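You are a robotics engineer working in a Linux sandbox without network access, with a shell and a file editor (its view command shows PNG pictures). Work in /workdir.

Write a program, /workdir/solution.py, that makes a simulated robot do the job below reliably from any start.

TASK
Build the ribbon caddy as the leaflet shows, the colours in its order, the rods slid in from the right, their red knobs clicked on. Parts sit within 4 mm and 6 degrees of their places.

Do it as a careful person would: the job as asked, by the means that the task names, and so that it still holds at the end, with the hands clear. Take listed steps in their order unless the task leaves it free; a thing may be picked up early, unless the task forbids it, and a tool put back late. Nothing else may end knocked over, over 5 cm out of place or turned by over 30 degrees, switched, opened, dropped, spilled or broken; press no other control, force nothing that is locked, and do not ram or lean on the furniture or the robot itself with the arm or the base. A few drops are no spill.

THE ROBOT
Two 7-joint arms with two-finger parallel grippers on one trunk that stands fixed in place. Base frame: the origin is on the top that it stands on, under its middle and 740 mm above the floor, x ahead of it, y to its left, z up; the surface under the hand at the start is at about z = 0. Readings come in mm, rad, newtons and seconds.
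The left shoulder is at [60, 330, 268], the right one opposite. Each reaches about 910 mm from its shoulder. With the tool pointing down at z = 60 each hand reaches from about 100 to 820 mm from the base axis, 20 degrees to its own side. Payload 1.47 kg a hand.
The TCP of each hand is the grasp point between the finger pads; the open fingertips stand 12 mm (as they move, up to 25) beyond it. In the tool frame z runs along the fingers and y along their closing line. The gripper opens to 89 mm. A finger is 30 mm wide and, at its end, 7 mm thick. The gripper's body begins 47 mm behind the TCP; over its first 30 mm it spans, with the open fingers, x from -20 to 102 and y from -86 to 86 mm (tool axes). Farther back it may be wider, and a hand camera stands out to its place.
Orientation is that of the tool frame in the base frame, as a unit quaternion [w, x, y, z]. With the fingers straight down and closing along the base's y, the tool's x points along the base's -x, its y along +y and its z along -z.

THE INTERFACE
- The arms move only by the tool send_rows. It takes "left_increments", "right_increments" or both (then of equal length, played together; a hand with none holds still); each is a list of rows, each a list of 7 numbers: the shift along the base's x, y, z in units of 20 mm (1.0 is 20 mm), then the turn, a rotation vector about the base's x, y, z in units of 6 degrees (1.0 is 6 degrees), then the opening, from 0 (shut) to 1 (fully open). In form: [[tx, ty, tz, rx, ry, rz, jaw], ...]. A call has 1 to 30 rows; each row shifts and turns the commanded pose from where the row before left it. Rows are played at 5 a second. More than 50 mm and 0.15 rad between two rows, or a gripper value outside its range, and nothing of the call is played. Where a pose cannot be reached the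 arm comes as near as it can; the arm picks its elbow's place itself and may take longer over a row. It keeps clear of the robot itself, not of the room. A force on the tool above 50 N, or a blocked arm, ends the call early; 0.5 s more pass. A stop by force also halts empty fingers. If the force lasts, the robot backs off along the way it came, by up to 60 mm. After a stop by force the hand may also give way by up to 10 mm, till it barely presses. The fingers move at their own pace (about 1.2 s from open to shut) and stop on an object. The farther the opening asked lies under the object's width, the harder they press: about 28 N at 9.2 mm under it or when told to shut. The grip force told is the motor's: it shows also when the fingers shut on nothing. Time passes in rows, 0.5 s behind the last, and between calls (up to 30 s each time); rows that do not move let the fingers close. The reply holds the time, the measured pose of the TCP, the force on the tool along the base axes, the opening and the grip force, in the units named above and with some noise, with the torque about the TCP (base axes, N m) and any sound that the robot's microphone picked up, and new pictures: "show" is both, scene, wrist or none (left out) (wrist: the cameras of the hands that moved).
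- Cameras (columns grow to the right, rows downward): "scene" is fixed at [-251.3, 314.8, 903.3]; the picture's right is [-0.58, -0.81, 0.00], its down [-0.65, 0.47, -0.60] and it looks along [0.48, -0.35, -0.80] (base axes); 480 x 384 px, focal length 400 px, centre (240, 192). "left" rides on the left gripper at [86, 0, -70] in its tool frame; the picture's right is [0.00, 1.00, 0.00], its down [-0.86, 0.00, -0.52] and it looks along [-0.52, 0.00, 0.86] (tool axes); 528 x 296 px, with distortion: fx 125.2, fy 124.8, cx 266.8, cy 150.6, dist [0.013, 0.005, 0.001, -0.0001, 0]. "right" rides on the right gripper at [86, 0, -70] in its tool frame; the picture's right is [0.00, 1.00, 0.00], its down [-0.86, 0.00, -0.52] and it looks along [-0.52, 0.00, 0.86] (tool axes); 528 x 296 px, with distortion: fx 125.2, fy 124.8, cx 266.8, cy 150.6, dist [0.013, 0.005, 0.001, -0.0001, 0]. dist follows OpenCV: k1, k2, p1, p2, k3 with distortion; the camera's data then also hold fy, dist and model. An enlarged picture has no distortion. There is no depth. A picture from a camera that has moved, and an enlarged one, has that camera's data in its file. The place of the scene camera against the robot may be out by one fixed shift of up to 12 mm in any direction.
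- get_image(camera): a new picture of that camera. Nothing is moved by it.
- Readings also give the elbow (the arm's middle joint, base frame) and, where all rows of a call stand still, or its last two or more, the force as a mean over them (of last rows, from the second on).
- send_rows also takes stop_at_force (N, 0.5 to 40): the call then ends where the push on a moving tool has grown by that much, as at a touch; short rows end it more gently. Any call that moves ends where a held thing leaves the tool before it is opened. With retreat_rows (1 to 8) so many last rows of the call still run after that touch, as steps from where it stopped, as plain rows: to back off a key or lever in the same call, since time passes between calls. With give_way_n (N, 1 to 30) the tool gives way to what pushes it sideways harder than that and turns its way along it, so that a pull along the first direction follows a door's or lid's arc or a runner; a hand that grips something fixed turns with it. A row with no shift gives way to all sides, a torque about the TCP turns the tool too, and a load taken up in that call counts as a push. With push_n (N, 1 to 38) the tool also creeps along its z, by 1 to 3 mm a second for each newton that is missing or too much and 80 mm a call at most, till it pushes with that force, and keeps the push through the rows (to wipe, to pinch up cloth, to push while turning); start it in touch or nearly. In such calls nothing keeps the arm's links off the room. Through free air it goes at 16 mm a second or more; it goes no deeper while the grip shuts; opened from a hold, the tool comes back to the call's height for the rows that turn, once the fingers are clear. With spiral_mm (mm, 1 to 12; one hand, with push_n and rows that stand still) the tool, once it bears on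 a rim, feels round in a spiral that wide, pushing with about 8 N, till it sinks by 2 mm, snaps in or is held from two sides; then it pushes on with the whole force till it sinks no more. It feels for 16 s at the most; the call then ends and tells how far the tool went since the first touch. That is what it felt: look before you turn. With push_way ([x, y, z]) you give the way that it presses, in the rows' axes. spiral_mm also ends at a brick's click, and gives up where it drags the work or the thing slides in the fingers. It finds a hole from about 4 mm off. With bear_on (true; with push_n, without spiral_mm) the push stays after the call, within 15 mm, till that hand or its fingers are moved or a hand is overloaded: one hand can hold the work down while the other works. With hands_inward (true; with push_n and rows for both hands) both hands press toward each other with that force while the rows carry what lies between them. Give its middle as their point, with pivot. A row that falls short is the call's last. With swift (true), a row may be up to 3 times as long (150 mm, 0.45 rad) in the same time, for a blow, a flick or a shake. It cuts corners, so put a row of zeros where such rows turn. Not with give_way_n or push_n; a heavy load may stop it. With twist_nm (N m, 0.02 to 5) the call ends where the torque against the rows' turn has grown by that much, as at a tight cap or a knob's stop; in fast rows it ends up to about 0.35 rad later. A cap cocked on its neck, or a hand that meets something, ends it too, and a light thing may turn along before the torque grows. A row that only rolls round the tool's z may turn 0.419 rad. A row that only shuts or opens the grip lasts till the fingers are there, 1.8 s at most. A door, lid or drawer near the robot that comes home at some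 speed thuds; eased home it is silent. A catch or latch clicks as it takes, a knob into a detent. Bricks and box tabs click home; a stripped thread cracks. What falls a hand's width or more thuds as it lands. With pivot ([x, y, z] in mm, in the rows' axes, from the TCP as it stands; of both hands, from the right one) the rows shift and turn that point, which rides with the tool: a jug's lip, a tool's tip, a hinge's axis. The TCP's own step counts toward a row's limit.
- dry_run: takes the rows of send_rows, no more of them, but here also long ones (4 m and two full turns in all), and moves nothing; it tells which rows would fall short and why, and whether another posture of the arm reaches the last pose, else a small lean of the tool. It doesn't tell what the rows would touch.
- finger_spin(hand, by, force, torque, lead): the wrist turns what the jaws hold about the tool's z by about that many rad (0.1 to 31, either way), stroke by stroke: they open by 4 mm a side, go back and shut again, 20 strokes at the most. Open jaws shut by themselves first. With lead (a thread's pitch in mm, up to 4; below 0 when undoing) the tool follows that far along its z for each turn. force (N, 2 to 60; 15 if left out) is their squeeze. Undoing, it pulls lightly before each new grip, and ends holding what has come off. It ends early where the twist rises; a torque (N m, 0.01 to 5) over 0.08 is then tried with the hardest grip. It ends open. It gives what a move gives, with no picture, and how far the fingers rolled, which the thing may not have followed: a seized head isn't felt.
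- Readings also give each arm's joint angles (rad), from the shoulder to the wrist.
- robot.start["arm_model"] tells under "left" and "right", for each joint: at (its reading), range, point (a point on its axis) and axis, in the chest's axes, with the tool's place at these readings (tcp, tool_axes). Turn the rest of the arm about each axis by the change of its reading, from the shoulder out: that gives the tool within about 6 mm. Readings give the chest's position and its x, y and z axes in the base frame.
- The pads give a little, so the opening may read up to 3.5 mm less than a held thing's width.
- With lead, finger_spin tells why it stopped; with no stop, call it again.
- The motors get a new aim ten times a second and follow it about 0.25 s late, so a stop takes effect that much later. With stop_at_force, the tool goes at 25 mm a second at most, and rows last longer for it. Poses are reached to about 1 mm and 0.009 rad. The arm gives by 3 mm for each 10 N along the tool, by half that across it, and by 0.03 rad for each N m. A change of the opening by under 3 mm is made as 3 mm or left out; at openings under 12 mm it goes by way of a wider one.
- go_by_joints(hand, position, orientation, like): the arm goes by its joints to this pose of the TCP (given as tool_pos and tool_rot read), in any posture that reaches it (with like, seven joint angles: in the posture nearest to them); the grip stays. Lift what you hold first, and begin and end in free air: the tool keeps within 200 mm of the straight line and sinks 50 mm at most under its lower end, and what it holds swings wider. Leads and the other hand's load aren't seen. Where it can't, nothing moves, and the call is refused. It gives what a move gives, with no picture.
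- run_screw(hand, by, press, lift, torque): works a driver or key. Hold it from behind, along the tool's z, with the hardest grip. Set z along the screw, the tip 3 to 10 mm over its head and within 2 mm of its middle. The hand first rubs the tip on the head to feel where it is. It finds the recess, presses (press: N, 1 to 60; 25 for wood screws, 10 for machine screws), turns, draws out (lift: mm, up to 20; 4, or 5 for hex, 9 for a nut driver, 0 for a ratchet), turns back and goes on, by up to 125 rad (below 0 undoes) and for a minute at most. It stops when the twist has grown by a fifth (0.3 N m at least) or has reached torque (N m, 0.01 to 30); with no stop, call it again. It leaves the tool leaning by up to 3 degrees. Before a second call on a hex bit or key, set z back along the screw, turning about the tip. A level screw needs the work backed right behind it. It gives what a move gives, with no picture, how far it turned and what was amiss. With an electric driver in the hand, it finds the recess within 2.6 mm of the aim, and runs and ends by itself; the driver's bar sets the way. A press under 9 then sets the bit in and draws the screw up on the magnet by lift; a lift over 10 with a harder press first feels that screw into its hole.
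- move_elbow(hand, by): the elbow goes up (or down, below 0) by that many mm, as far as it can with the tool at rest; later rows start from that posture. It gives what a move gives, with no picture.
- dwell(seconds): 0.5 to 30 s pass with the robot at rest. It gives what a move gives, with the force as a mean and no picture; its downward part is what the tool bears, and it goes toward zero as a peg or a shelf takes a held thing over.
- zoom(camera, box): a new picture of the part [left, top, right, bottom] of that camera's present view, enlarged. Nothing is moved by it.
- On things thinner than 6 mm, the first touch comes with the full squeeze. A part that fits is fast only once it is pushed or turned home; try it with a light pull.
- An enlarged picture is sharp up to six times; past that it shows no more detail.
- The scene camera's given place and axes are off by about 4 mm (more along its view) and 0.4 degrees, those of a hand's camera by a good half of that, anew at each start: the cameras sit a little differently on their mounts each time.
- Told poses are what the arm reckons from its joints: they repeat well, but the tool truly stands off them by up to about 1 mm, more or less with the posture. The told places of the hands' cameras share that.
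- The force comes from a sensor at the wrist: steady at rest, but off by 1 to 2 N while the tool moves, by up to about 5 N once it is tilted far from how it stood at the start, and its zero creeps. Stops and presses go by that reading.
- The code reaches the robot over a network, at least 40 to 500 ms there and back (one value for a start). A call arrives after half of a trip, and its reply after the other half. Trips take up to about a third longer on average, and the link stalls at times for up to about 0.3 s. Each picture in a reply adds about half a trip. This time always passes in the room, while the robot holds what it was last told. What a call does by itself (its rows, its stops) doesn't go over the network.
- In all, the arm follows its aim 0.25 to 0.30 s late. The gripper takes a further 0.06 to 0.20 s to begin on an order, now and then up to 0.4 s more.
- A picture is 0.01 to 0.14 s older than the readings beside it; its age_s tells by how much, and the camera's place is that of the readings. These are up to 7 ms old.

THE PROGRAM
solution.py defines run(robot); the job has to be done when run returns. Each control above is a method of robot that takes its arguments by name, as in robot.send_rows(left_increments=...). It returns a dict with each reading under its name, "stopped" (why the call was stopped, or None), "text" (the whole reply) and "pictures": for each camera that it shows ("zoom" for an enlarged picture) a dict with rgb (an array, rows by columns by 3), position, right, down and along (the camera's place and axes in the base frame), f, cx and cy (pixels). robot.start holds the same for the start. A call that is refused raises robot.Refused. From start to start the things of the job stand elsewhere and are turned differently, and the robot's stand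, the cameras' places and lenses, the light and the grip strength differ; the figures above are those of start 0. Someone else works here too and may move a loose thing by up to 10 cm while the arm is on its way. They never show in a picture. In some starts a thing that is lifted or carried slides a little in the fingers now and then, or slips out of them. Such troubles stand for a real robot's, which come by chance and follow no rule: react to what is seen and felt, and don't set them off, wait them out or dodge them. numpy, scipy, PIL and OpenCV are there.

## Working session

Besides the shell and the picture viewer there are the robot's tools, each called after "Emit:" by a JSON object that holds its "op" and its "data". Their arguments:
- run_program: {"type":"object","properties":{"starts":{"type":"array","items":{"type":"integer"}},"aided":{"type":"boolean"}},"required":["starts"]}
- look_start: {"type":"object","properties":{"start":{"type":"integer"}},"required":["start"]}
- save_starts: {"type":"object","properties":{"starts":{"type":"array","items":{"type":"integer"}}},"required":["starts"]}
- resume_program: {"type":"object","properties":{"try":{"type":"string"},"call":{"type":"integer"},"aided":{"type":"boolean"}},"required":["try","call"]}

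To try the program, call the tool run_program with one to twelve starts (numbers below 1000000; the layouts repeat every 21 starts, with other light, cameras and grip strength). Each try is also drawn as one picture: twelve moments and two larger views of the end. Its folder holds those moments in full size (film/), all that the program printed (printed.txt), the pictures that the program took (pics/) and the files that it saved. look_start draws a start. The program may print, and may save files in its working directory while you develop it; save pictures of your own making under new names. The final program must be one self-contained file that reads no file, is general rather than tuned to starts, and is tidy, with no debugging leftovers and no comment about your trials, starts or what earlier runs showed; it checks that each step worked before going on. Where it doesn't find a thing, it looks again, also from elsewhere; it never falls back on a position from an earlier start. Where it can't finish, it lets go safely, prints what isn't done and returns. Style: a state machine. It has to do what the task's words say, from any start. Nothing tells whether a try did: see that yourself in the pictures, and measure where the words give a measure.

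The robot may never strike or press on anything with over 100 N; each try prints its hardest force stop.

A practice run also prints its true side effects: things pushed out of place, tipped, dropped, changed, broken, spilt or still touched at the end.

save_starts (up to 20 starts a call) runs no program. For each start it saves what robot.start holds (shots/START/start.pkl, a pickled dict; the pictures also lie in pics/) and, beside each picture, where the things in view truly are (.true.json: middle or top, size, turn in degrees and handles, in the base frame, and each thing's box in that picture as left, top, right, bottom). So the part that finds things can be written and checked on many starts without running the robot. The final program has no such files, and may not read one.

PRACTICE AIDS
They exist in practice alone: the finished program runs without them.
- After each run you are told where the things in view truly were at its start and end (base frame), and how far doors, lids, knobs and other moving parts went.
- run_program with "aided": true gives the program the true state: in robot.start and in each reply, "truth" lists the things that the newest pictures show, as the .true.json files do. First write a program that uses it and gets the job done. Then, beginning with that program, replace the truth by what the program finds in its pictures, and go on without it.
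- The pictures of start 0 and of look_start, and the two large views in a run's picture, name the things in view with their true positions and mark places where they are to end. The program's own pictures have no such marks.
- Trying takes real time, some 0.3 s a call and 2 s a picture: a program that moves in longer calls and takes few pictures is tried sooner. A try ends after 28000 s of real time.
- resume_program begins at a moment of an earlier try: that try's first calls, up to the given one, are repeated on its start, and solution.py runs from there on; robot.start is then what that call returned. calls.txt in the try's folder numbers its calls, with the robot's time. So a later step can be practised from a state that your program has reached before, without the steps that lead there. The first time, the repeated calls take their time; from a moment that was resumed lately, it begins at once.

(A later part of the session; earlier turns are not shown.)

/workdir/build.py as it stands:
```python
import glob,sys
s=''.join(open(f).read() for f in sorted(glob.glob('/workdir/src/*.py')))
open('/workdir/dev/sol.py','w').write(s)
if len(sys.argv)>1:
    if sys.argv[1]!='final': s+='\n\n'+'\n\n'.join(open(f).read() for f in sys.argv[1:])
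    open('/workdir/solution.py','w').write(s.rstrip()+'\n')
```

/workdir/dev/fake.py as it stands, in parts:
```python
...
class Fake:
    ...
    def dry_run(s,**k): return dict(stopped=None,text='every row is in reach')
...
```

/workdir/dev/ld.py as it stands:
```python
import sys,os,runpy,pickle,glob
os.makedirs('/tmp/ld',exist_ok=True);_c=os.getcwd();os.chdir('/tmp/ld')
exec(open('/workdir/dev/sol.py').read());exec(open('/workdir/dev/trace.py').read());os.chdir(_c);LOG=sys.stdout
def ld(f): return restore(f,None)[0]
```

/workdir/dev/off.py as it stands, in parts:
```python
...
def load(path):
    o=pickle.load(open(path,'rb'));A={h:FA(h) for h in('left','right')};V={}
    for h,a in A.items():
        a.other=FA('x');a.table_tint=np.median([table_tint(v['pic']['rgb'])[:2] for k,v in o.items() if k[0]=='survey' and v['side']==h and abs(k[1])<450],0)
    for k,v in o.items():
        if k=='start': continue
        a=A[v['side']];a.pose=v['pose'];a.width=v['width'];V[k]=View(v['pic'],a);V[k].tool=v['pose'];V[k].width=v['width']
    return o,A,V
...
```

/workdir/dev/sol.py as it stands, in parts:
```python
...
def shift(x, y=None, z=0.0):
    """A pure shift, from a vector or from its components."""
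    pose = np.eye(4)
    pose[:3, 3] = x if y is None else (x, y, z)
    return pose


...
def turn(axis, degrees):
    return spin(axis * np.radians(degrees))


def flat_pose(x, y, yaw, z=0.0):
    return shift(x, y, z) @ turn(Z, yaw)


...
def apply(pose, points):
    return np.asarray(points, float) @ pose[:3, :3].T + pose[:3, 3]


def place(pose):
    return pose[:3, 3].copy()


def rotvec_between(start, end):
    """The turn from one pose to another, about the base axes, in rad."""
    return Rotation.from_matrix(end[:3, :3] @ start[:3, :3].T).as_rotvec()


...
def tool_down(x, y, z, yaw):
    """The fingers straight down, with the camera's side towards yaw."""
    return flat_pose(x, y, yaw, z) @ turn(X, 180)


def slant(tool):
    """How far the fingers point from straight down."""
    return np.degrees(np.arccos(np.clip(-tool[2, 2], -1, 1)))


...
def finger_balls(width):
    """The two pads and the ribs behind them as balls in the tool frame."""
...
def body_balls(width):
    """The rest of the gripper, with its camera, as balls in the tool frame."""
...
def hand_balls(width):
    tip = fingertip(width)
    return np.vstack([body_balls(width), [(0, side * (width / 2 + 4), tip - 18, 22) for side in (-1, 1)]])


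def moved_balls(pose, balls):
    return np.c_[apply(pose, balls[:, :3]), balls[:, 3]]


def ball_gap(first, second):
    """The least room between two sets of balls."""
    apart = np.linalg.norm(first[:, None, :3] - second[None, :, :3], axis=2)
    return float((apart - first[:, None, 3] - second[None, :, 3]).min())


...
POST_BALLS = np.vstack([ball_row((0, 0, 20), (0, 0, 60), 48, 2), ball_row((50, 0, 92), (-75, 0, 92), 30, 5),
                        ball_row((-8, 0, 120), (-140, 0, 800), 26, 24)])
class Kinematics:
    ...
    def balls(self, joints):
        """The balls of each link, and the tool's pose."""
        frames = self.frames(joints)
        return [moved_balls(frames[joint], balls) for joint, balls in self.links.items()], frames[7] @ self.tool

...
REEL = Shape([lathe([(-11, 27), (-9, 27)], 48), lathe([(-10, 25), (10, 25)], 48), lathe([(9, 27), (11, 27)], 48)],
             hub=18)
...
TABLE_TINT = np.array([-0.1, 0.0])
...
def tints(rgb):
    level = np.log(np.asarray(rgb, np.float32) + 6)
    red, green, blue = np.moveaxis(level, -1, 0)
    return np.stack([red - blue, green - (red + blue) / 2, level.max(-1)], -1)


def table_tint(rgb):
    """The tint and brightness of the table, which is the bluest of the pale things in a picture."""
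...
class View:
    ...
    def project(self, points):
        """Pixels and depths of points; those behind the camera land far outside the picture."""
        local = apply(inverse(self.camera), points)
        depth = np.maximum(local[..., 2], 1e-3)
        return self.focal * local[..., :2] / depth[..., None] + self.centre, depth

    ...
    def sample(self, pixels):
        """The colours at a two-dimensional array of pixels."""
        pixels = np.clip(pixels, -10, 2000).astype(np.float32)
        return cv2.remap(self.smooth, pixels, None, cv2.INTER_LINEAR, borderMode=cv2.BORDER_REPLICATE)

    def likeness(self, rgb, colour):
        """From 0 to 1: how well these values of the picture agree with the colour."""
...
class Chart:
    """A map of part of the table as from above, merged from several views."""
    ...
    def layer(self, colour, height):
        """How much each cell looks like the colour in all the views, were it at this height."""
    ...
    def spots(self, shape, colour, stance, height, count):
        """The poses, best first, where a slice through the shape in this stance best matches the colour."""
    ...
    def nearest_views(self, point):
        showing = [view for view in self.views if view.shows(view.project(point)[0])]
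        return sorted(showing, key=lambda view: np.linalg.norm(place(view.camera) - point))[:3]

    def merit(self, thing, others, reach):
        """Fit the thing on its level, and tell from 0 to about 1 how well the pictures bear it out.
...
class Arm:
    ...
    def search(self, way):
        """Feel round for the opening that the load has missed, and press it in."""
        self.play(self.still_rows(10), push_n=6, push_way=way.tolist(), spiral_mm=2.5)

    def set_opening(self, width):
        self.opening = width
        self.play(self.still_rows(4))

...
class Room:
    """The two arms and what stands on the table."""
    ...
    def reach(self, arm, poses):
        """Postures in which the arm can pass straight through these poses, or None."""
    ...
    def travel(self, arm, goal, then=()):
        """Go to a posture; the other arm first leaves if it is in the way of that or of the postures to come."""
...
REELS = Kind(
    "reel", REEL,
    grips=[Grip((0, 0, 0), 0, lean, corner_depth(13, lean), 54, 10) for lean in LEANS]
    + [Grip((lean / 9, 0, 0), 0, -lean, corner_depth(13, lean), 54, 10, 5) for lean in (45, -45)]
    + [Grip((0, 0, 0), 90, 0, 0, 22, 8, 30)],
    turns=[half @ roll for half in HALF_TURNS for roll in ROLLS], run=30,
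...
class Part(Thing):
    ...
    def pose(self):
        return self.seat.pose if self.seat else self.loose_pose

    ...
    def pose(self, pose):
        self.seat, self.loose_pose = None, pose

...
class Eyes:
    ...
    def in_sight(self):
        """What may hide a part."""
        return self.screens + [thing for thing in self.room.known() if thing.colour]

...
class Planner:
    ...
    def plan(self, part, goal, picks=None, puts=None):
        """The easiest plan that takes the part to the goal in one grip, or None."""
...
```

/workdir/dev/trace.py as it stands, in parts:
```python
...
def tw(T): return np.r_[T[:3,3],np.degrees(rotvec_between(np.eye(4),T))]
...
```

View /workdir/runs/031_start27/film.png

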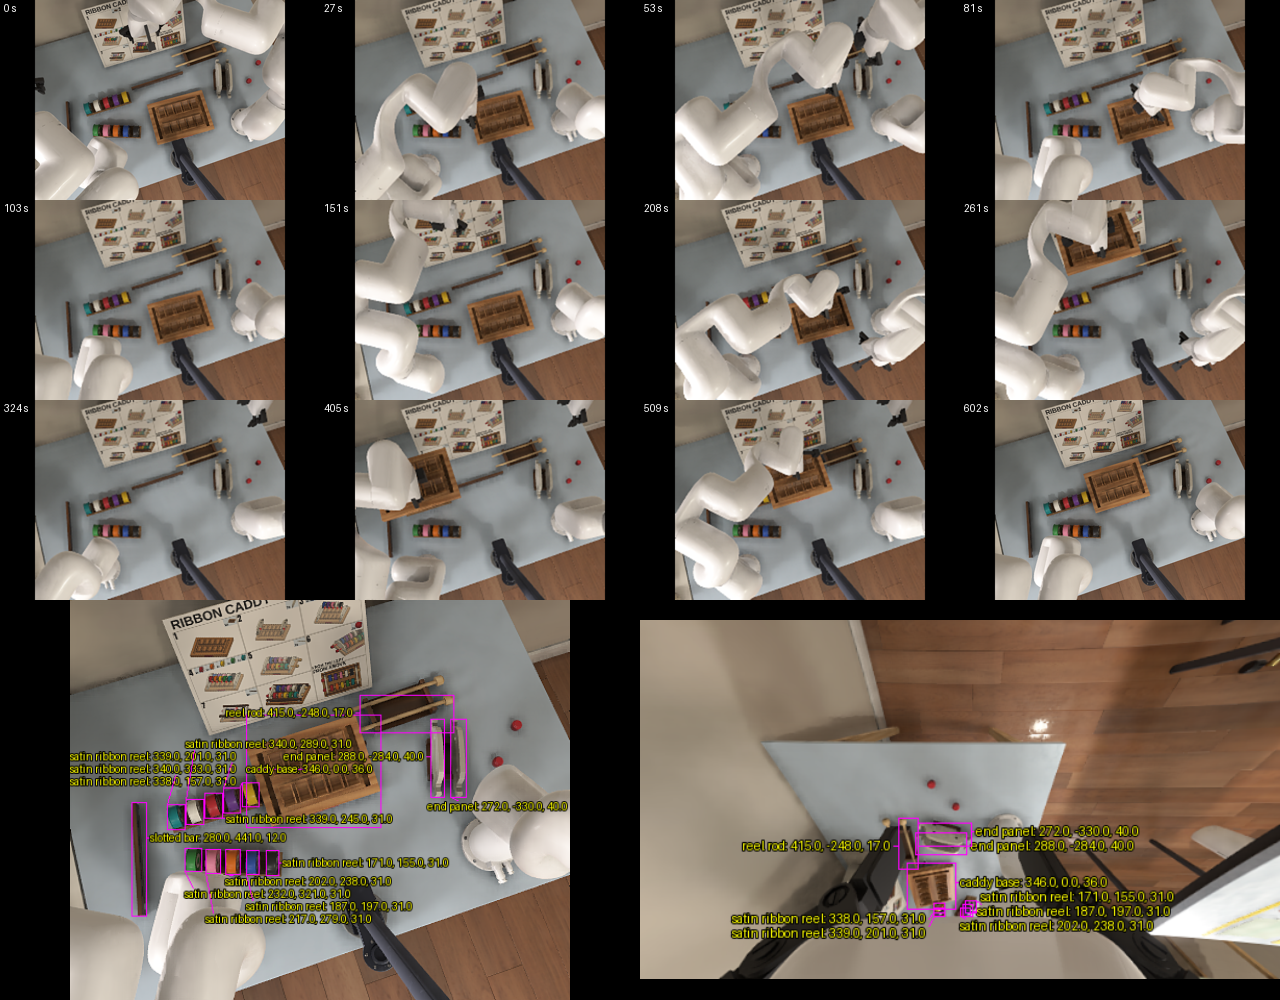

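```bash
cd /workdir && cat > /tmp/sc.py <<'EOF'
exec(open('/workdir/dev/ld.py').read())
np.set_printoptions(precision=2,suppress=True,linewidth=220)
def pairs(arm,J,w):
    links,tool=arm.kinematics.balls(J);B=body_balls(w)
    S={'L%d'%k:l for k,l in enumerate(links)}
    S.update(fing=moved_balls(tool,finger_balls(w)),body=moved_balls(tool,B[:5]),wrist=moved_balls(tool,B[5:9]),cam=moved_balls(tool,B[9:11]),back=moved_balls(tool,B[11:12]),knuck=moved_balls(tool,B[12:]))
    A={k:S[k] for k in('L0','L1','L2','L3')};A['post']=POST_BALLS
    r=[(ball_gap(S[a],A[b]),a,b) for a in ('L5','L6','fing','body','wrist','cam','back','knuck') for b in A if (a,b)!=('L5','L3')]
    return ' '.join('%s-%s %.0f'%(a,b,g) for g,a,b in sorted(r)[:6])
if __name__=='__main__':
  for s in (22,28,30,32,23):
    last=None
    for f in sorted(glob.glob('runs/031_start%d/s*RECOVER.pkl'%s)):
        j=ld(f)
        if not j.plan or 'free way' in str(j.setback) or 'base' in str(j.setback): continue
        a=j.plan.arm
        if last is not None and np.abs(last-a.joints).max()<0.05: continue
        last=a.joints;print(s,f[-16:-12],a.side[0],a.joints,'w%.0f'%a.width,'r%.0f z%.0f'%(np.linalg.norm((place(a.pose)-a.kinematics.shoulder)[:2]),a.pose[2,3]),pairs(a,a.joints,a.width))
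  print(a.kinematics.limits.T)
EOF
python3 /tmp/sc.py
```

```text
22 0217 l [ 0.72 -0.52  0.07  3.   -0.25  1.18  2.31] w64 r131 z78 knuck-L0 30 fing-L0 37 body-L0 53 L5-L2 79 cam-L0 84 L5-L1 85
28 0434 l [ 1.32 -0.4   0.04  2.99  0.03  1.13  0.48] w64 r108 z59 fing-L0 26 knuck-L0 51 back-L0 58 body-L0 63 L5-L2 78 L5-L0 84
28 0490 l [ 1.08 -0.56  0.05  3.04  0.14  1.18  0.1 ] w64 r107 z70 fing-L0 26 back-L0 44 knuck-L0 53 body-L0 60 L5-L0 68 L5-L2 69
28 0547 l [ 1.38 -0.38 -0.01  2.99  0.01  1.12 -2.64] w64 r108 z56 cam-L0 23 fing-L0 26 knuck-L0 52 cam-L1 52 body-L0 58 L5-L2 80
28 0604 l [ 1.34 -0.39  0.04  2.99  0.03  1.13  0.49] w64 r108 z58 fing-L0 25 knuck-L0 51 back-L0 58 body-L0 62 L5-L2 78 L5-L0 84
28 0660 l [ 1.08 -0.57  0.05  3.04  0.13  1.19  0.11] w64 r107 z72 fing-L0 26 back-L0 44 knuck-L0 52 body-L0 60 back-L1 68 L5-L0 68
28 0717 l [ 1.38 -0.38 -0.    2.99  0.01  1.11 -2.63] w64 r108 z56 cam-L0 24 fing-L0 26 knuck-L0 51 cam-L1 53 body-L0 58 L5-L2 79
28 0774 l [ 1.34 -0.4   0.04  2.99  0.03  1.13  0.49] w64 r108 z58 fing-L0 26 knuck-L0 51 back-L0 59 body-L0 62 L5-L2 78 L5-L0 84
30 0540 r [-1.08  0.87  0.39  2.24  2.84 -1.18  0.31] w38 r111 z36 fing-L0 27 cam-L0 62 knuck-L0 66 body-L0 91 cam-L1 94 cam-L2 99
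30 0682 r [-0.99  0.84  0.39  2.25  2.83 -1.21  0.29] w38 r113 z46 fing-L0 31 cam-L0 64 knuck-L0 69 body-L0 91 cam-L1 91 cam-L2 96
30 0742 r [-0.9  -0.46 -0.03  3.07 -0.02  1.04  0.01] w24 r102 z45 fing-L0 22 back-L0 39 knuck-L0 56 body-L0 63 L5-L0 65 L5-L2 67
32 0597 l [-0.26  0.23 -0.09  2.77 -2.58 -0.84 -2.19] w24 r137 z77 cam-L0 26 body-L0 37 knuck-L0 42 body-L1 60 wrist-L0 61 fing-L0 63
32 0669 l [ 0.2  -0.05 -0.66  2.95 -2.56 -0.74 -2.36] w24 r135 z80 cam-L0 18 body-L0 19 wrist-L0 28 knuck-L0 32 wrist-L1 46 body-L1 51
32 0751 l [-0.3   0.23 -0.05  2.77 -2.58 -0.84 -2.19] w24 r139 z77 cam-L0 27 body-L0 38 knuck-L0 43 body-L1 58 wrist-L0 61 fing-L0 65
32 0823 l [ 0.2  -0.06 -0.65  2.95 -2.56 -0.74 -2.36] w24 r136 z82 cam-L0 18 body-L0 20 wrist-L0 28 knuck-L0 33 wrist-L1 45 body-L1 50
32 0907 l [-0.31  0.23 -0.02  2.77 -2.58 -0.84 -2.17] w24 r138 z77 cam-L0 28 body-L0 39 knuck-L0 44 body-L1 59 wrist-L0 63 fing-L0 66
32 0976 l [ 0.23 -0.06 -0.66  2.95 -2.56 -0.73 -2.34] w24 r137 z81 cam-L0 19 body-L0 21 wrist-L0 30 knuck-L0 34 wrist-L1 47 body-L1 52
32 1059 l [-0.33  0.23 -0.02  2.77 -2.58 -0.84 -2.17] w24 r138 z78 cam-L0 27 body-L0 38 knuck-L0 43 body-L1 57 wrist-L0 61 fing-L0 65
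32 1214 l [-0.27  0.23 -0.08  2.77 -2.57 -0.85 -2.19] w24 r137 z78 cam-L0 26 body-L0 38 knuck-L0 43 body-L1 59 wrist-L0 61 fing-L0 65
23 0251 l [ 0.44 -0.54 -0.55  2.83  2.77 -0.81 -1.3 ] w64 r145 z114 knuck-L0 23 body-L0 42 wrist-L0 51 fing-L0 52 back-L0 62 body-L1 75
[[-3.05 -2.02 -3.05 -0.05 -3.05 -1.66 -3.05]
 [ 3.05  2.06  3.05  3.16  3.05  3.11  3.05]]
```

```bash
cd /workdir && cat > dev/x4.py <<'EOF'
def run(robot):
    import pickle
    room=Room(robot);arm=room.right;R=[];rng=np.random.default_rng(1)
    sh=arm.kinematics.shoulder*(1,1,0)
    for az in (-50,10,70):
      u=apply(turn(Z,az),X)
      for yaw in (0,90,180,-60):
        h=shift(sh+u*260+Z*220)@turn(Z,az)@turn(Y,25)@tool_down(0,0,0,yaw)
        J=room.reach(arm,[h])
        if not J: continue
        w0=float(rng.choice([12,38,64]))
        try:
            room.travel(arm,J[0]);arm.set_opening(w0)
        except Setback as e: continue
        for n in range(45):
            z=rng.choice([rng.uniform(15,70),rng.uniform(15,160)]);w=float(rng.choice([12,24,38,64]))
            t=shift(sh+u*190+Z*z)@turn(Z,az+rng.uniform(-35,35))@turn(Y,rng.uniform(15,50))@tool_down(0,0,0,yaw+rng.uniform(-30,30))
            rows=[[*((place(t)-place(arm.pose))/20/5).tolist(),*(np.degrees(rotvec_between(arm.pose,t))/30).tolist(),w/88.9]]*5+[[*(-u/4).tolist(),0,0,0,w/88.9]]*24
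            R.append((az,yaw,w0,w,t,u,arm.joints,robot.dry_run(right_increments=rows)['text']))
    pickle.dump(R,open('dry.pkl','wb'))
EOF
python3 build.py dev/x4.py
```

```text
(no output)
```

Emit:
{"op": "run_program", "data": {"starts": [2], "aided": true}}

```text
start 2: the program ran to its end; ended at 91 s after 424 calls; force stops 0; side effects: none; picture: runs/032_start2/film.png
truly, at the start (base frame, mm): caddy base middle [226.0, 125.0, 20.0], turned -173.0 degrees; end panel middle [273.0, -38.0, 40.0], turned 15.0 degrees; slotted bar middle [502.0, 552.0, 12.0], turned -87.0 degrees; end panel middle [285.0, -84.0, 40.0], turned 15.0 degrees; slotted bar middle [383.0, 461.0, 12.0], turned -87.0 degrees; satin ribbon reel middle [309.0, 492.0, 31.0], turned -177.0 degrees; satin ribbon reel middle [194.0, 470.0, 31.0], turned -177.0 degrees; satin ribbon reel middle [313.0, 404.0, 31.0], turned -177.0 degrees; satin ribbon reel middle [190.0, 558.0, 31.0], turned -177.0 degrees; satin ribbon reel middle [305.0, 580.0, 31.0], turned -177.0 degrees; satin ribbon reel middle [196.0, 426.0, 31.0], turned -177.0 degrees; satin ribbon reel middle [311.0, 448.0, 31.0], turned -177.0 degrees; satin ribbon reel middle [192.0, 514.0, 31.0], turned -177.0 degrees; satin ribbon reel middle [307.0, 536.0, 31.0], turned -177.0 degrees; satin ribbon reel middle [199.0, 382.0, 31.0], turned -177.0 degrees; reel rod middle [413.0, -68.0, 17.0], turned -177.0 degrees
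truly, at the end (base frame, mm): caddy base middle [226.0, 125.0, 20.0], turned -173.0 degrees; end panel middle [273.0, -38.0, 40.0], turned 15.0 degrees; slotted bar middle [502.0, 552.0, 12.0], turned -87.0 degrees; end panel middle [285.0, -84.0, 40.0], turned 15.0 degrees; slotted bar middle [383.0, 461.0, 12.0], turned -87.0 degrees; satin ribbon reel middle [309.0, 492.0, 31.0], turned -177.0 degrees; satin ribbon reel middle [194.0, 470.0, 31.0], turned -177.0 degrees; satin ribbon reel middle [313.0, 404.0, 31.0], turned -177.0 degrees; satin ribbon reel middle [190.0, 558.0, 31.0], turned -177.0 degrees; satin ribbon reel middle [305.0, 580.0, 31.0], turned -177.0 degrees; satin ribbon reel middle [196.0, 426.0, 31.0], turned -177.0 degrees; satin ribbon reel middle [311.0, 448.0, 31.0], turned -177.0 degrees; satin ribbon reel middle [192.0, 514.0, 31.0], turned -177.0 degrees; satin ribbon reel middle [307.0, 536.0, 31.0], turned -177.0 degrees; satin ribbon reel middle [199.0, 382.0, 31.0], turned -177.0 degrees; reel rod middle [413.0, -68.0, 17.0], turned -177.0 degrees
```

```bash
cd /workdir && cat > /tmp/dr.py <<'EOF'
exec(open('/tmp/sc.py').read().split("if __name__")[0])
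R=pickle.load(open('/workdir/runs/032_start2/dry.pkl','rb'));D=[]
j=ld(sorted(glob.glob('/workdir/runs/031_start30/s*CHOOSE.pkl'))[0]);arm=j.room.right;sh=arm.kinematics.shoulder*(1,1,0)
cnt=collections.Counter()
for az,yaw,w0,w,t,u,J,txt in R:
    m=re.search(r'\(row (\d+): (.*?); short by ([\d.]+) mm',txt)
    if not m: cnt['none']+=1;continue
    cnt[m[2],int(m[1])>5]+=1
    if int(m[1])<=5 or 'body' not in m[2]: continue
    e=shift(-u*(5*(int(m[1])-5)-float(m[3])))@t
    D.append((az,yaw,w0,w,e,u))
if __name__=='__main__':
  print(len(R),cnt)
  for az,yaw,w0,w,e,u in D[::14]:
    B=body_balls(w);S=dict(fing=finger_balls(w),body=B[:5],wrist=B[5:9],cam=B[9:11],back=B[11:12],knuck=B[12:])
    o={k:moved_balls(e,b) for k,b in S.items()}
    print(az,yaw,w0,w,'r%.0f z%.0f sl%.0f'%(np.linalg.norm((place(e)-sh)[:2]),e[2,3],slant(e)),' '.join('%s %.0f'%(k,(np.linalg.norm((b[:,:3]-sh)[:,:2],axis=1)-b[:,3]).min()) for k,b in o.items()))
EOF
python3 /tmp/dr.py
```

```text
405 Counter({("the arm would meet the robot's body", True): 403, ('joint 4 at its end (1 is at the shoulder)', True): 2})
-50 0 38.0 64.0 r100 z36 sl30 fing 83 body 110 wrist 129 cam 192 back 87 knuck 108
-50 0 38.0 24.0 r88 z18 sl26 fing 66 body 95 wrist 110 cam 176 back 68 knuck 91
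-50 0 38.0 64.0 r104 z69 sl28 fing 87 body 113 wrist 131 cam 195 back 88 knuck 114
-50 0 38.0 24.0 r107 z38 sl18 fing 79 body 82 wrist 104 cam 168 back 82 knuck 78
-50 90 64.0 64.0 r120 z22 sl37 fing 81 body 117 wrist 162 cam 204 back 135 knuck 100
-50 90 64.0 38.0 r124 z75 sl33 fing 88 body 114 wrist 160 cam 197 back 141 knuck 98
-50 90 64.0 38.0 r128 z52 sl18 fing 95 body 97 wrist 130 cam 173 back 127 knuck 80
-50 -60 64.0 64.0 r120 z72 sl44 fing 78 body 117 wrist 176 cam 173 back 164 knuck 93
-50 -60 64.0 12.0 r100 z35 sl30 fing 73 body 101 wrist 131 cam 188 back 94 knuck 95
-50 -60 64.0 24.0 r109 z108 sl31 fing 78 body 106 wrist 141 cam 194 back 109 knuck 97
10 0 38.0 24.0 r120 z44 sl45 fing 88 body 132 wrist 179 cam 212 back 140 knuck 115
10 0 38.0 38.0 r118 z40 sl50 fing 86 body 140 wrist 188 cam 215 back 145 knuck 119
10 0 38.0 12.0 r119 z52 sl25 fing 93 body 112 wrist 137 cam 199 back 104 knuck 109
10 90 38.0 12.0 r121 z69 sl39 fing 94 body 114 wrist 163 cam 118 back 176 knuck 110
10 90 38.0 24.0 r120 z83 sl17 fing 92 body 90 wrist 119 cam 93 back 149 knuck 88
10 90 38.0 38.0 r120 z32 sl46 fing 84 body 123 wrist 178 cam 201 back 154 knuck 105
10 90 38.0 64.0 r110 z107 sl38 fing 67 body 101 wrist 155 cam 139 back 158 knuck 80
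10 -60 38.0 12.0 r110 z51 sl18 fing 87 body 97 wrist 108 cam 180 back 77 knuck 100
10 -60 38.0 12.0 r123 z33 sl47 fing 95 body 127 wrist 185 cam 203 back 160 knuck 115
10 -60 38.0 24.0 r115 z17 sl44 fing 86 body 116 wrist 175 cam 177 back 161 knuck 99
70 0 64.0 64.0 r111 z17 sl43 fing 71 body 117 wrist 166 cam 197 back 131 knuck 97
70 0 64.0 12.0 r85 z153 sl41 fing 59 body 105 wrist 138 cam 186 back 93 knuck 90
70 0 64.0 12.0 r114 z61 sl49 fing 85 body 132 wrist 180 cam 208 back 136 knuck 114
70 90 38.0 38.0 r110 z42 sl39 fing 75 body 100 wrist 153 cam 167 back 143 knuck 80
70 90 38.0 38.0 r110 z43 sl32 fing 74 body 99 wrist 145 cam 183 back 126 knuck 83
70 90 38.0 12.0 r103 z16 sl22 fing 79 body 79 wrist 113 cam 162 back 101 knuck 72
70 -60 64.0 64.0 r109 z152 sl40 fing 66 body 106 wrist 160 cam 181 back 139 knuck 84
70 -60 64.0 38.0 r118 z52 sl39 fing 84 body 112 wrist 167 cam 178 back 153 knuck 92
70 -60 64.0 38.0 r120 z64 sl15 fing 87 body 89 wrist 116 cam 170 back 106 knuck 76
```

```bash
cd /workdir && cat > /tmp/dr2.py <<'EOF'
exec(open('/tmp/dr.py').read().split("if __name__=='__main__':\n  print(len")[0])
from scipy.optimize import least_squares
for use in ('w0','w'):
  B=[moved_balls(shift(-sh)@e,np.vstack([finger_balls(x),body_balls(x)])) for az,yaw,w0,w,e,u in D for x in [w0 if use=='w0' else w]]
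  B=np.array(B)
  def res(p,full=False):
    x0,y0,z0,R0,R1,x1,y1,z1=p
    a,b=np.array([x0,y0,z0]),np.array([x1,y1,z1]);t=np.clip((B[...,:3]-a)@(b-a)/((b-a)@(b-a)),0,1)
    g0=np.linalg.norm(B[...,:3]-a-t[...,None]*(b-a),axis=2)-R0-B[...,3]
    g1=np.linalg.norm(B[...,:2],axis=2)-R1-B[...,3]
    g=np.minimum(g0,g1)
    return (g.min(1),g.argmin(1),g0.min(1)<g1.min(1)) if full else g.min(1)
  for x0 in ([0,0,20,85,65,0,0,50],[-10,0,30,85,65,10,0,30]):
    s=least_squares(res,x0,loss='soft_l1');print(use,s.x,'rms',res(s.x).std(),np.percentile(res(s.x),[2,10,50,90,98]))
  if use=='w0':
    g,k,f=res(s.x,True);nf=len(finger_balls(10))
    for kk in np.unique(np.maximum(k,nf-1)):
        m=np.maximum(k,nf-1)==kk;print(kk-nf,m.sum(),np.percentile(g[m],[0,50,100]),f[m].mean())
    im=np.full((600,500,3),255,np.uint8)
    for b,kk,d in zip(B,k,D):
        q=b[kk];cv2.circle(im,(int((np.linalg.norm(q[:2])-q[3])*4),int(540-q[2]*3)),2,{-50:(255,0,0),10:(0,160,0),70:(0,0,255)}[d[0]],-1 if kk<nf else 1)
    for r in range(0,125,20): cv2.line(im,(r*4,0),(r*4,600),(200,200,200))
    for z in range(0,180,50): cv2.line(im,(0,540-z*3),(500,540-z*3),(200,200,200))
    cv2.imwrite('/tmp/m.png',im)
EOF
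python3 /tmp/dr2.py
```

```text
w0 [17.12  0.58 54.86 70.52 67.22  8.57 -3.31 81.81] rms 2.799409280098017 [-5.73 -2.83 -0.03  3.32  6.83]
w0 [ -9.97  -2.71  33.23  16.25  74.7   20.17 -18.5  120.24] rms 7.058085703760945 [-13.2   -8.65  -0.2   10.49  12.43]
-1 293 [-18.34   1.59  12.94] 0.0
9 1 [-5.61 -5.61 -5.61] 0.0
11 25 [-18.77  -7.72   8.13] 0.0
14 45 [-13.16  -3.19  10.4 ] 0.0
17 39 [-12.42  -3.35  11.3 ] 0.0
w [-87.81  -8.46 -11.55  74.91  71.11  15.43  -0.75  60.56] rms 6.713127980328227 [-12.52  -8.75   0.05   8.87  14.37]
w [-17.07  -3.03  50.24  75.15  70.88  15.11  -0.77  60.53] rms 6.689235187890801 [-12.29  -8.64  -0.05   9.05  14.21]
```

View /tmp/m.png

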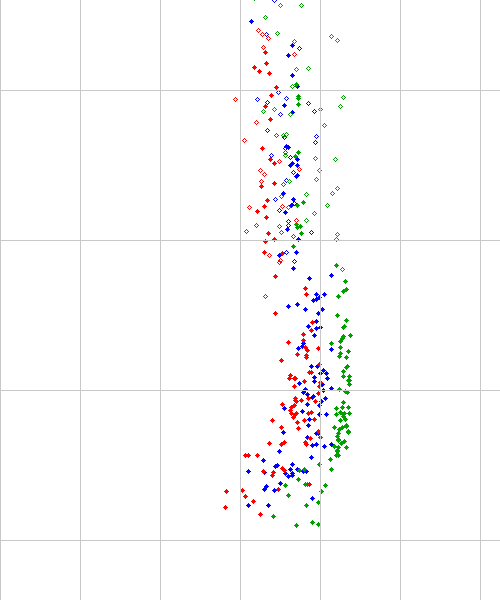

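```bash
cd /workdir && grep -h -B7 -A12 '!! GRASP the base' runs/031_start28/log.txt | grep -v find | cut -c1-170; grep -h -A5 'PLAN base' runs/031_start28/log.txt | tail -5 | cut -c1-170; cat > /tmp/w.py <<'EOF'
exec(open('/workdir/dev/ld.py').read())
def log(*a): pass
j=ld('runs/031_start27/s0085_RECOVER.pkl');e=j.eyes;a=j.room.left;print('hit at',tw(a.pose),[ (t.name,place(t.pose)) for t in j.room.furniture],e.low,e.high,a.table_tint)
B=moved_balls(a.pose,hand_balls(a.width));print((B[:,0]+B[:,3]).max())
ch=Chart(e.views,np.array([-150,-860.]),np.array([800,860.]),e.screens)
L=[ch.layer('table',0),ch.layer('white',46)]
im=np.vstack([np.dstack([l[::-1,::-1]]*3) for l in L])*255
p=next(p for p in j.parts if p.colour=='white');p.pose=flat_pose(340,289,89,31)
print('merit',ch.merit(p,e.in_sight(),8),LAST['fit'],[(place(s).round()) for s in ch.spots(REEL,'white',REELS.stances[0].pose,46,8)[::5]])
row=[]
for v in ch.nearest_views(place(p.pose)):
    c=v.project(place(p.pose))[0];row.append(cv2.resize(cv2.getRectSubPix(v.rgb,(100,60),tuple(map(float,c))),(286,172))[...,::-1])
    print(tints(v.sample(v.project(place(p.pose)+[[0,0,25]])[0][None]))[0,0]-np.r_[v.arm.table_tint-TABLE_TINT,v.brightness])
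cv2.imwrite('/tmp/m.png',np.vstack([im[:,:858],np.hstack(row)]))
EOF
python3 /tmp/w.py
```

```text
   cpu 27
  PLAN base [ 282. -161.   22.] -> spot [ 285. -110.    0.] right grip 2 slant 0/0 [ 0.59 -0.13  0.    2.8  -0.    0.47  2.01] [ 0.69 -0.04  0.    2.7  -0.    0.48  2.27]
[83 149s] APPROACH
   confirm base 1.00 fill 0.98 [-0.05 -0.39 -0.05  0.    0.   -0.03] d 1
   confirm base 0.93 fill 0.96 [-0.52  0.29 -0.08  0.    0.    0.03] d 2
[92 189s] GRASP
   feel right 8 N short 12.5 off [ -0.59  -0.52 -12.55  -0.01   0.16   0.03] F [0.1 0.  1.1] w 61.9
  !! GRASP the base could not be reached by the fingers
[93 192s] RECOVER
[94 195s] SURVEY
   cpu 5
[139 247s] FIND_PARTS
[139 247s] CHOOSE
[139 247s] CHOOSE_SITE
   cpu 22
  PLAN base [303. -77.  22.] -> spot [ 285. -110.    0.] right grip 3 slant 0/0 [ 0.75  0.07  0.    2.57 -0.    0.51 -0.99] [ 0.69 -0.04  0.    2.7  -0.    0.48 -0.88]
[146 264s] APPROACH
   confirm base 1.00 fill 0.99 [-0.31 -0.02  0.05  0.   -0.   -0.01] d 3
   confirm base 1.00 fill 0.98 [ 0.25  0.05 -0.06  0.   -0.    0.08] d 4
[146 264s] APPROACH
   confirm base 1.00 fill 0.99 [-0.31 -0.02  0.05  0.   -0.   -0.01] d 3
   confirm base 1.00 fill 0.98 [ 0.25  0.05 -0.06  0.   -0.    0.08] d 4
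[151 291s] GRASP
   feel right 8 N short 0.2 off [ 0.01  0.   -0.17 -0.07 -0.09  0.12] F [0.2 0.2 0. ] w 61.9
hit at [667.8  447.5  199.1  140.17 110.85   3.58] [('beyond the table', array([    0., -1090.,     0.])), ('beyond the table', array([   0., 1008.,    0.])), ('leaflet', array([516.,  -2.,   0.]))] [ -70. -620.] [720. 578.] [-0.06  0.01]
750.837141242174
merit 0.5309227936402913 {<__main__.Part object at 0x7fc7075fabe0>: np.float64(0.6551724137931034)} [array([ 294., -284.,   31.]), array([786., 226.,  31.]), array([ 258., -272.,   31.]), array([ 324., -294.,   31.]), array([478., 788.,  31.]), array([ 496., -778.,   31.]), array([ 780., -226.,   31.]), array([ 30., 702.,  31.])]
[0.05 0.02 0.29]
[0.03 0.02 0.29]
[0.04 0.02 0.39][ WARN:0@5.160] global loadsave.cpp:1063 imwrite_ Unsupported depth image for selected encoder is fallbacked to CV_8U.
```

View /tmp/m.png

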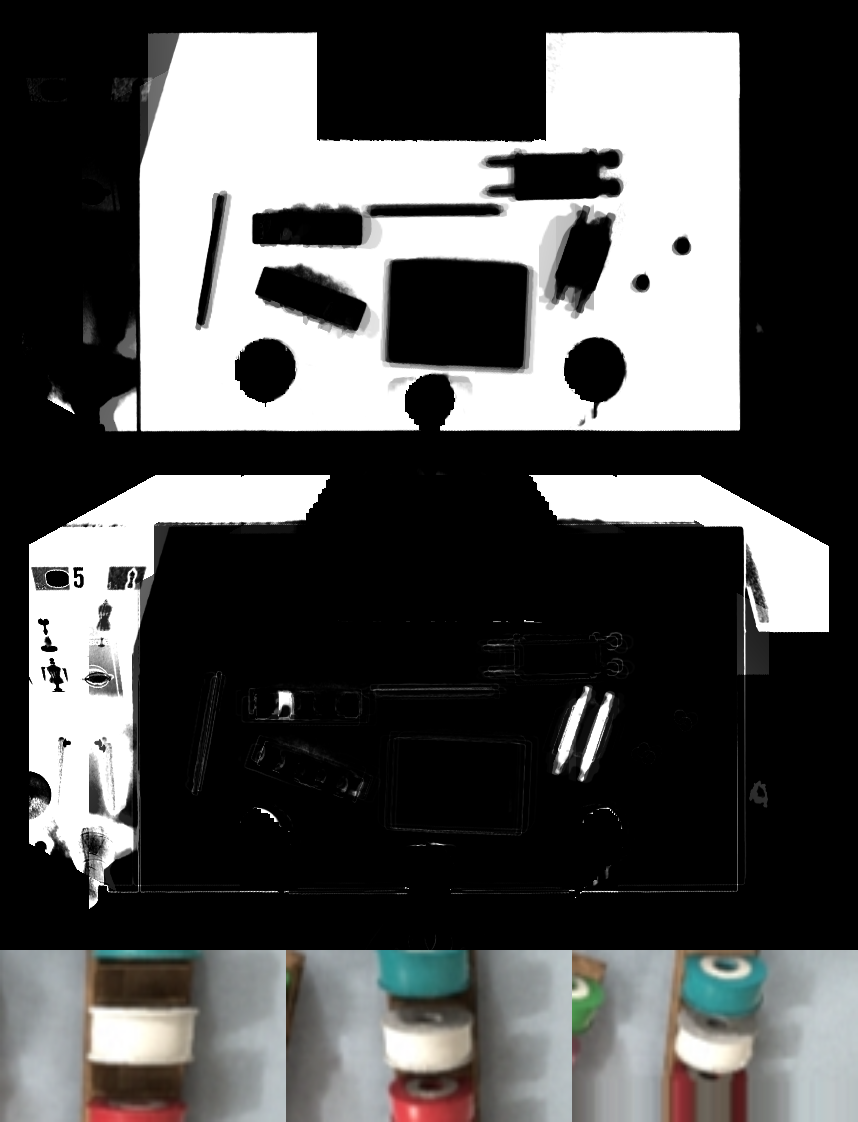

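```bash
cd /workdir && cat > /tmp/w2.py <<'EOF'
exec(open('/workdir/dev/ld.py').read())
def log(*a): pass
ims=[]
for d in sorted(glob.glob('runs/031_*')+glob.glob('runs/029_*')):
    j=ld(sorted(glob.glob(d+'/s*FIND_PARTS.pkl'))[0]);e=j.eyes
    ch=Chart(e.views,np.array([-150,-860.]),np.array([900,860.]),e.screens[:3]);T=ch.layer('table',0)>0.4
    xs=ch.grid[:,0,0][T.mean(1)>0.15]
    print(d,e.low,e.high,'x',xs.min(),xs.max(),place(j.room.furniture[-1].pose))
    for a in j.room.arms:
        v=next(v for v in e.views if v.arm is a);im=cv2.resize(v.rgb,(320,180))[...,::-1].copy();cv2.putText(im,d[-7:]+a.side,(3,12),0,.45,(0,255,255));ims.append(im)
cv2.imwrite('/tmp/m.png',np.vstack([np.hstack(ims[i:i+4]) for i in range(0,24,4)]))
EOF
python3 /tmp/w2.py
```

```text
runs/029_start0 [ -70. -720.] [720. 482.] x -66.0 734.0 [ 514. -108.    0.]
runs/029_start10 [ -70. -516.] [720. 674.] x -62.0 732.0 [512.  99.   0.]
runs/029_start3 [ -70. -516.] [720. 676.] x -62.0 732.0 [516.  93.   0.]
runs/029_start8 [ -70. -518.] [720. 682.] x -62.0 734.0 [516. 101.   0.]
runs/031_start22 [ -70. -616.] [720. 578.] x -62.0 734.0 [514.  43.   0.]
runs/031_start23 [ -70. -418.] [720. 780.] x -64.0 734.0 [522. 173.   0.]
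runs/031_start25 [ -70. -722.] [720. 480.] x -64.0 732.0 [516. -99.   0.]
runs/031_start27 [ -70. -620.] [720. 578.] x -62.0 734.0 [516.  -2.   0.]
runs/031_start28 [ -70. -720.] [720. 480.] x -62.0 732.0 [ 516. -101.    0.]
runs/031_start30 [ -70. -720.] [720. 480.] x -62.0 734.0 [ 518. -117.    0.]
runs/031_start32 [ -70. -516.] [720. 680.] x -64.0 732.0 [516. 126.   0.]
runs/031_start37 [ -70. -426.] [720. 778.] x -62.0 734.0 [516. 154.   0.]
```

View /tmp/m.png

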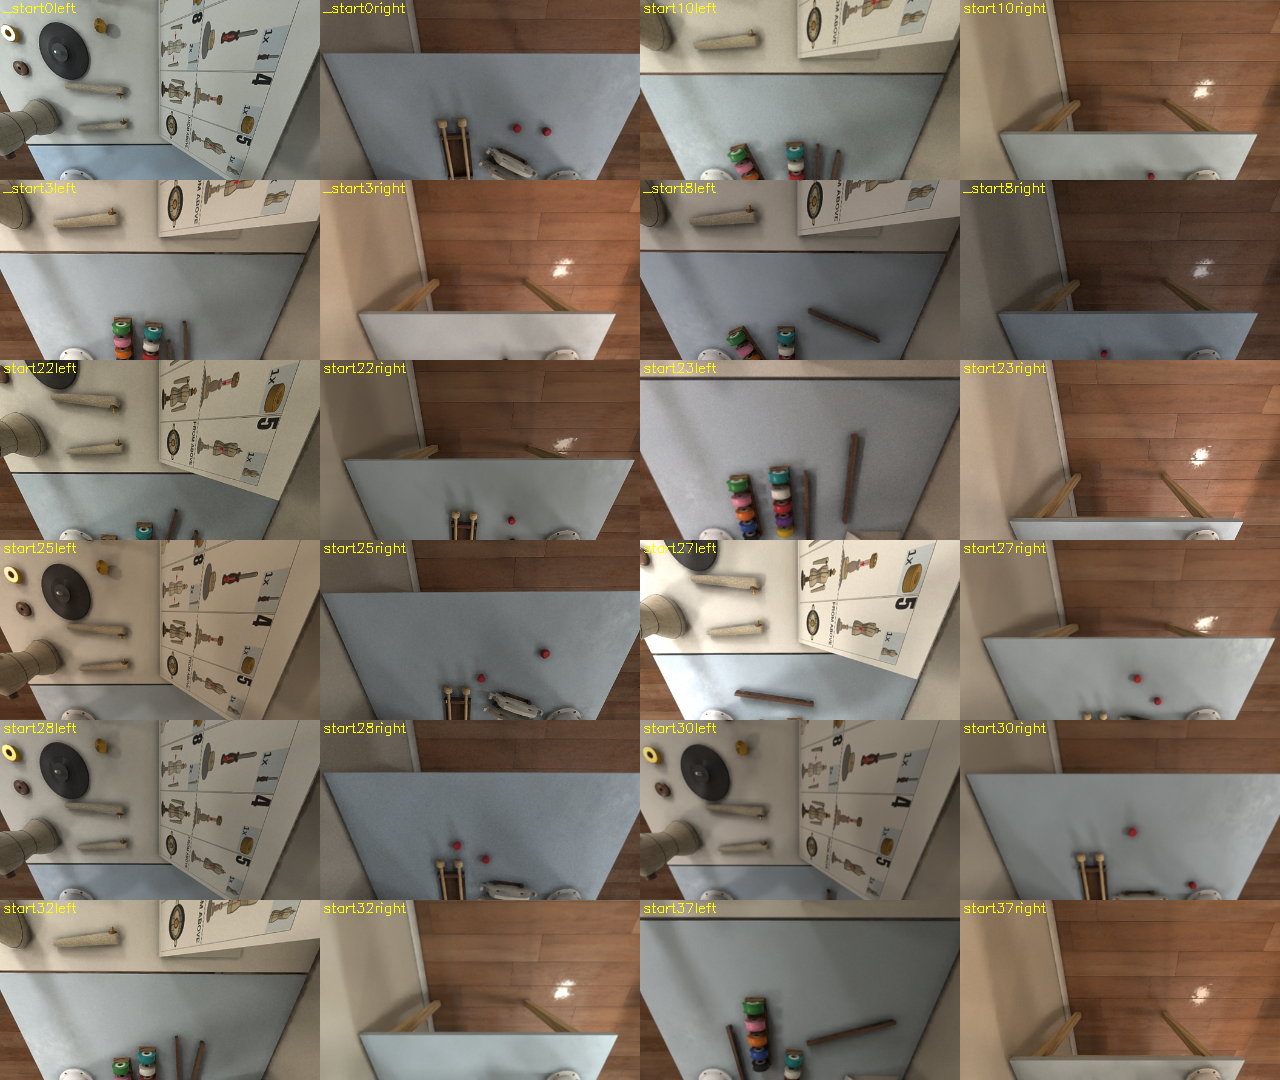

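```bash
cd /workdir && cat >> /tmp/w.py <<'EOF'
p.pose=flat_pose(340,289,89,31)
for v in ch.nearest_views(place(p.pose)):
    P=apply(p.pose,[(0,25*np.sin(a),25*np.cos(a)) for a in np.linspace(-1.1,1.1,7)]);c=v.sample(v.project(P)[0][None])[0]
    print(c.round().tolist(),(tints(c)[:,0]-(v.arm.table_tint-TABLE_TINT)[0]),v.likeness(c,'white'),np.exp(v.brightness),table_tint(v.rgb))
EOF
python3 /tmp/w.py 2>&1 | tail -3
```

```text
[[173.0, 165.0, 149.0], [180.0, 170.0, 149.0], [234.0, 222.0, 202.0], [255.0, 251.0, 233.0], [255.0, 255.0, 255.0], [255.0, 254.0, 255.0], [254.0, 253.0, 253.0]] [ 0.09  0.14  0.1   0.04 -0.04 -0.04 -0.04] [1. 1. 1. 1. 0. 0. 0.] 193.99997 [-0.05  0.01  5.27]
[[171.0, 160.0, 142.0], [183.0, 170.0, 150.0], [225.0, 213.0, 193.0], [254.0, 253.0, 237.0], [255.0, 254.0, 255.0], [254.0, 254.0, 254.0], [241.0, 241.0, 241.0]] [ 0.14  0.15  0.11  0.02 -0.04 -0.04 -0.04] [1.   1.   1.   0.74 0.   0.   0.  ] 196.00003 [-0.06  0.01  5.28]
[[177.0, 168.0, 153.0], [203.0, 191.0, 170.0], [235.0, 223.0, 202.0], [255.0, 253.0, 237.0], [253.0, 254.0, 253.0], [254.0, 254.0, 254.0], [255.0, 255.0, 252.0]] [ 0.09  0.13  0.1   0.03 -0.04 -0.04 -0.03] [1.   1.   1.   0.79 0.   0.   0.  ] 176.00002 [-0.04  0.02  5.17]
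```

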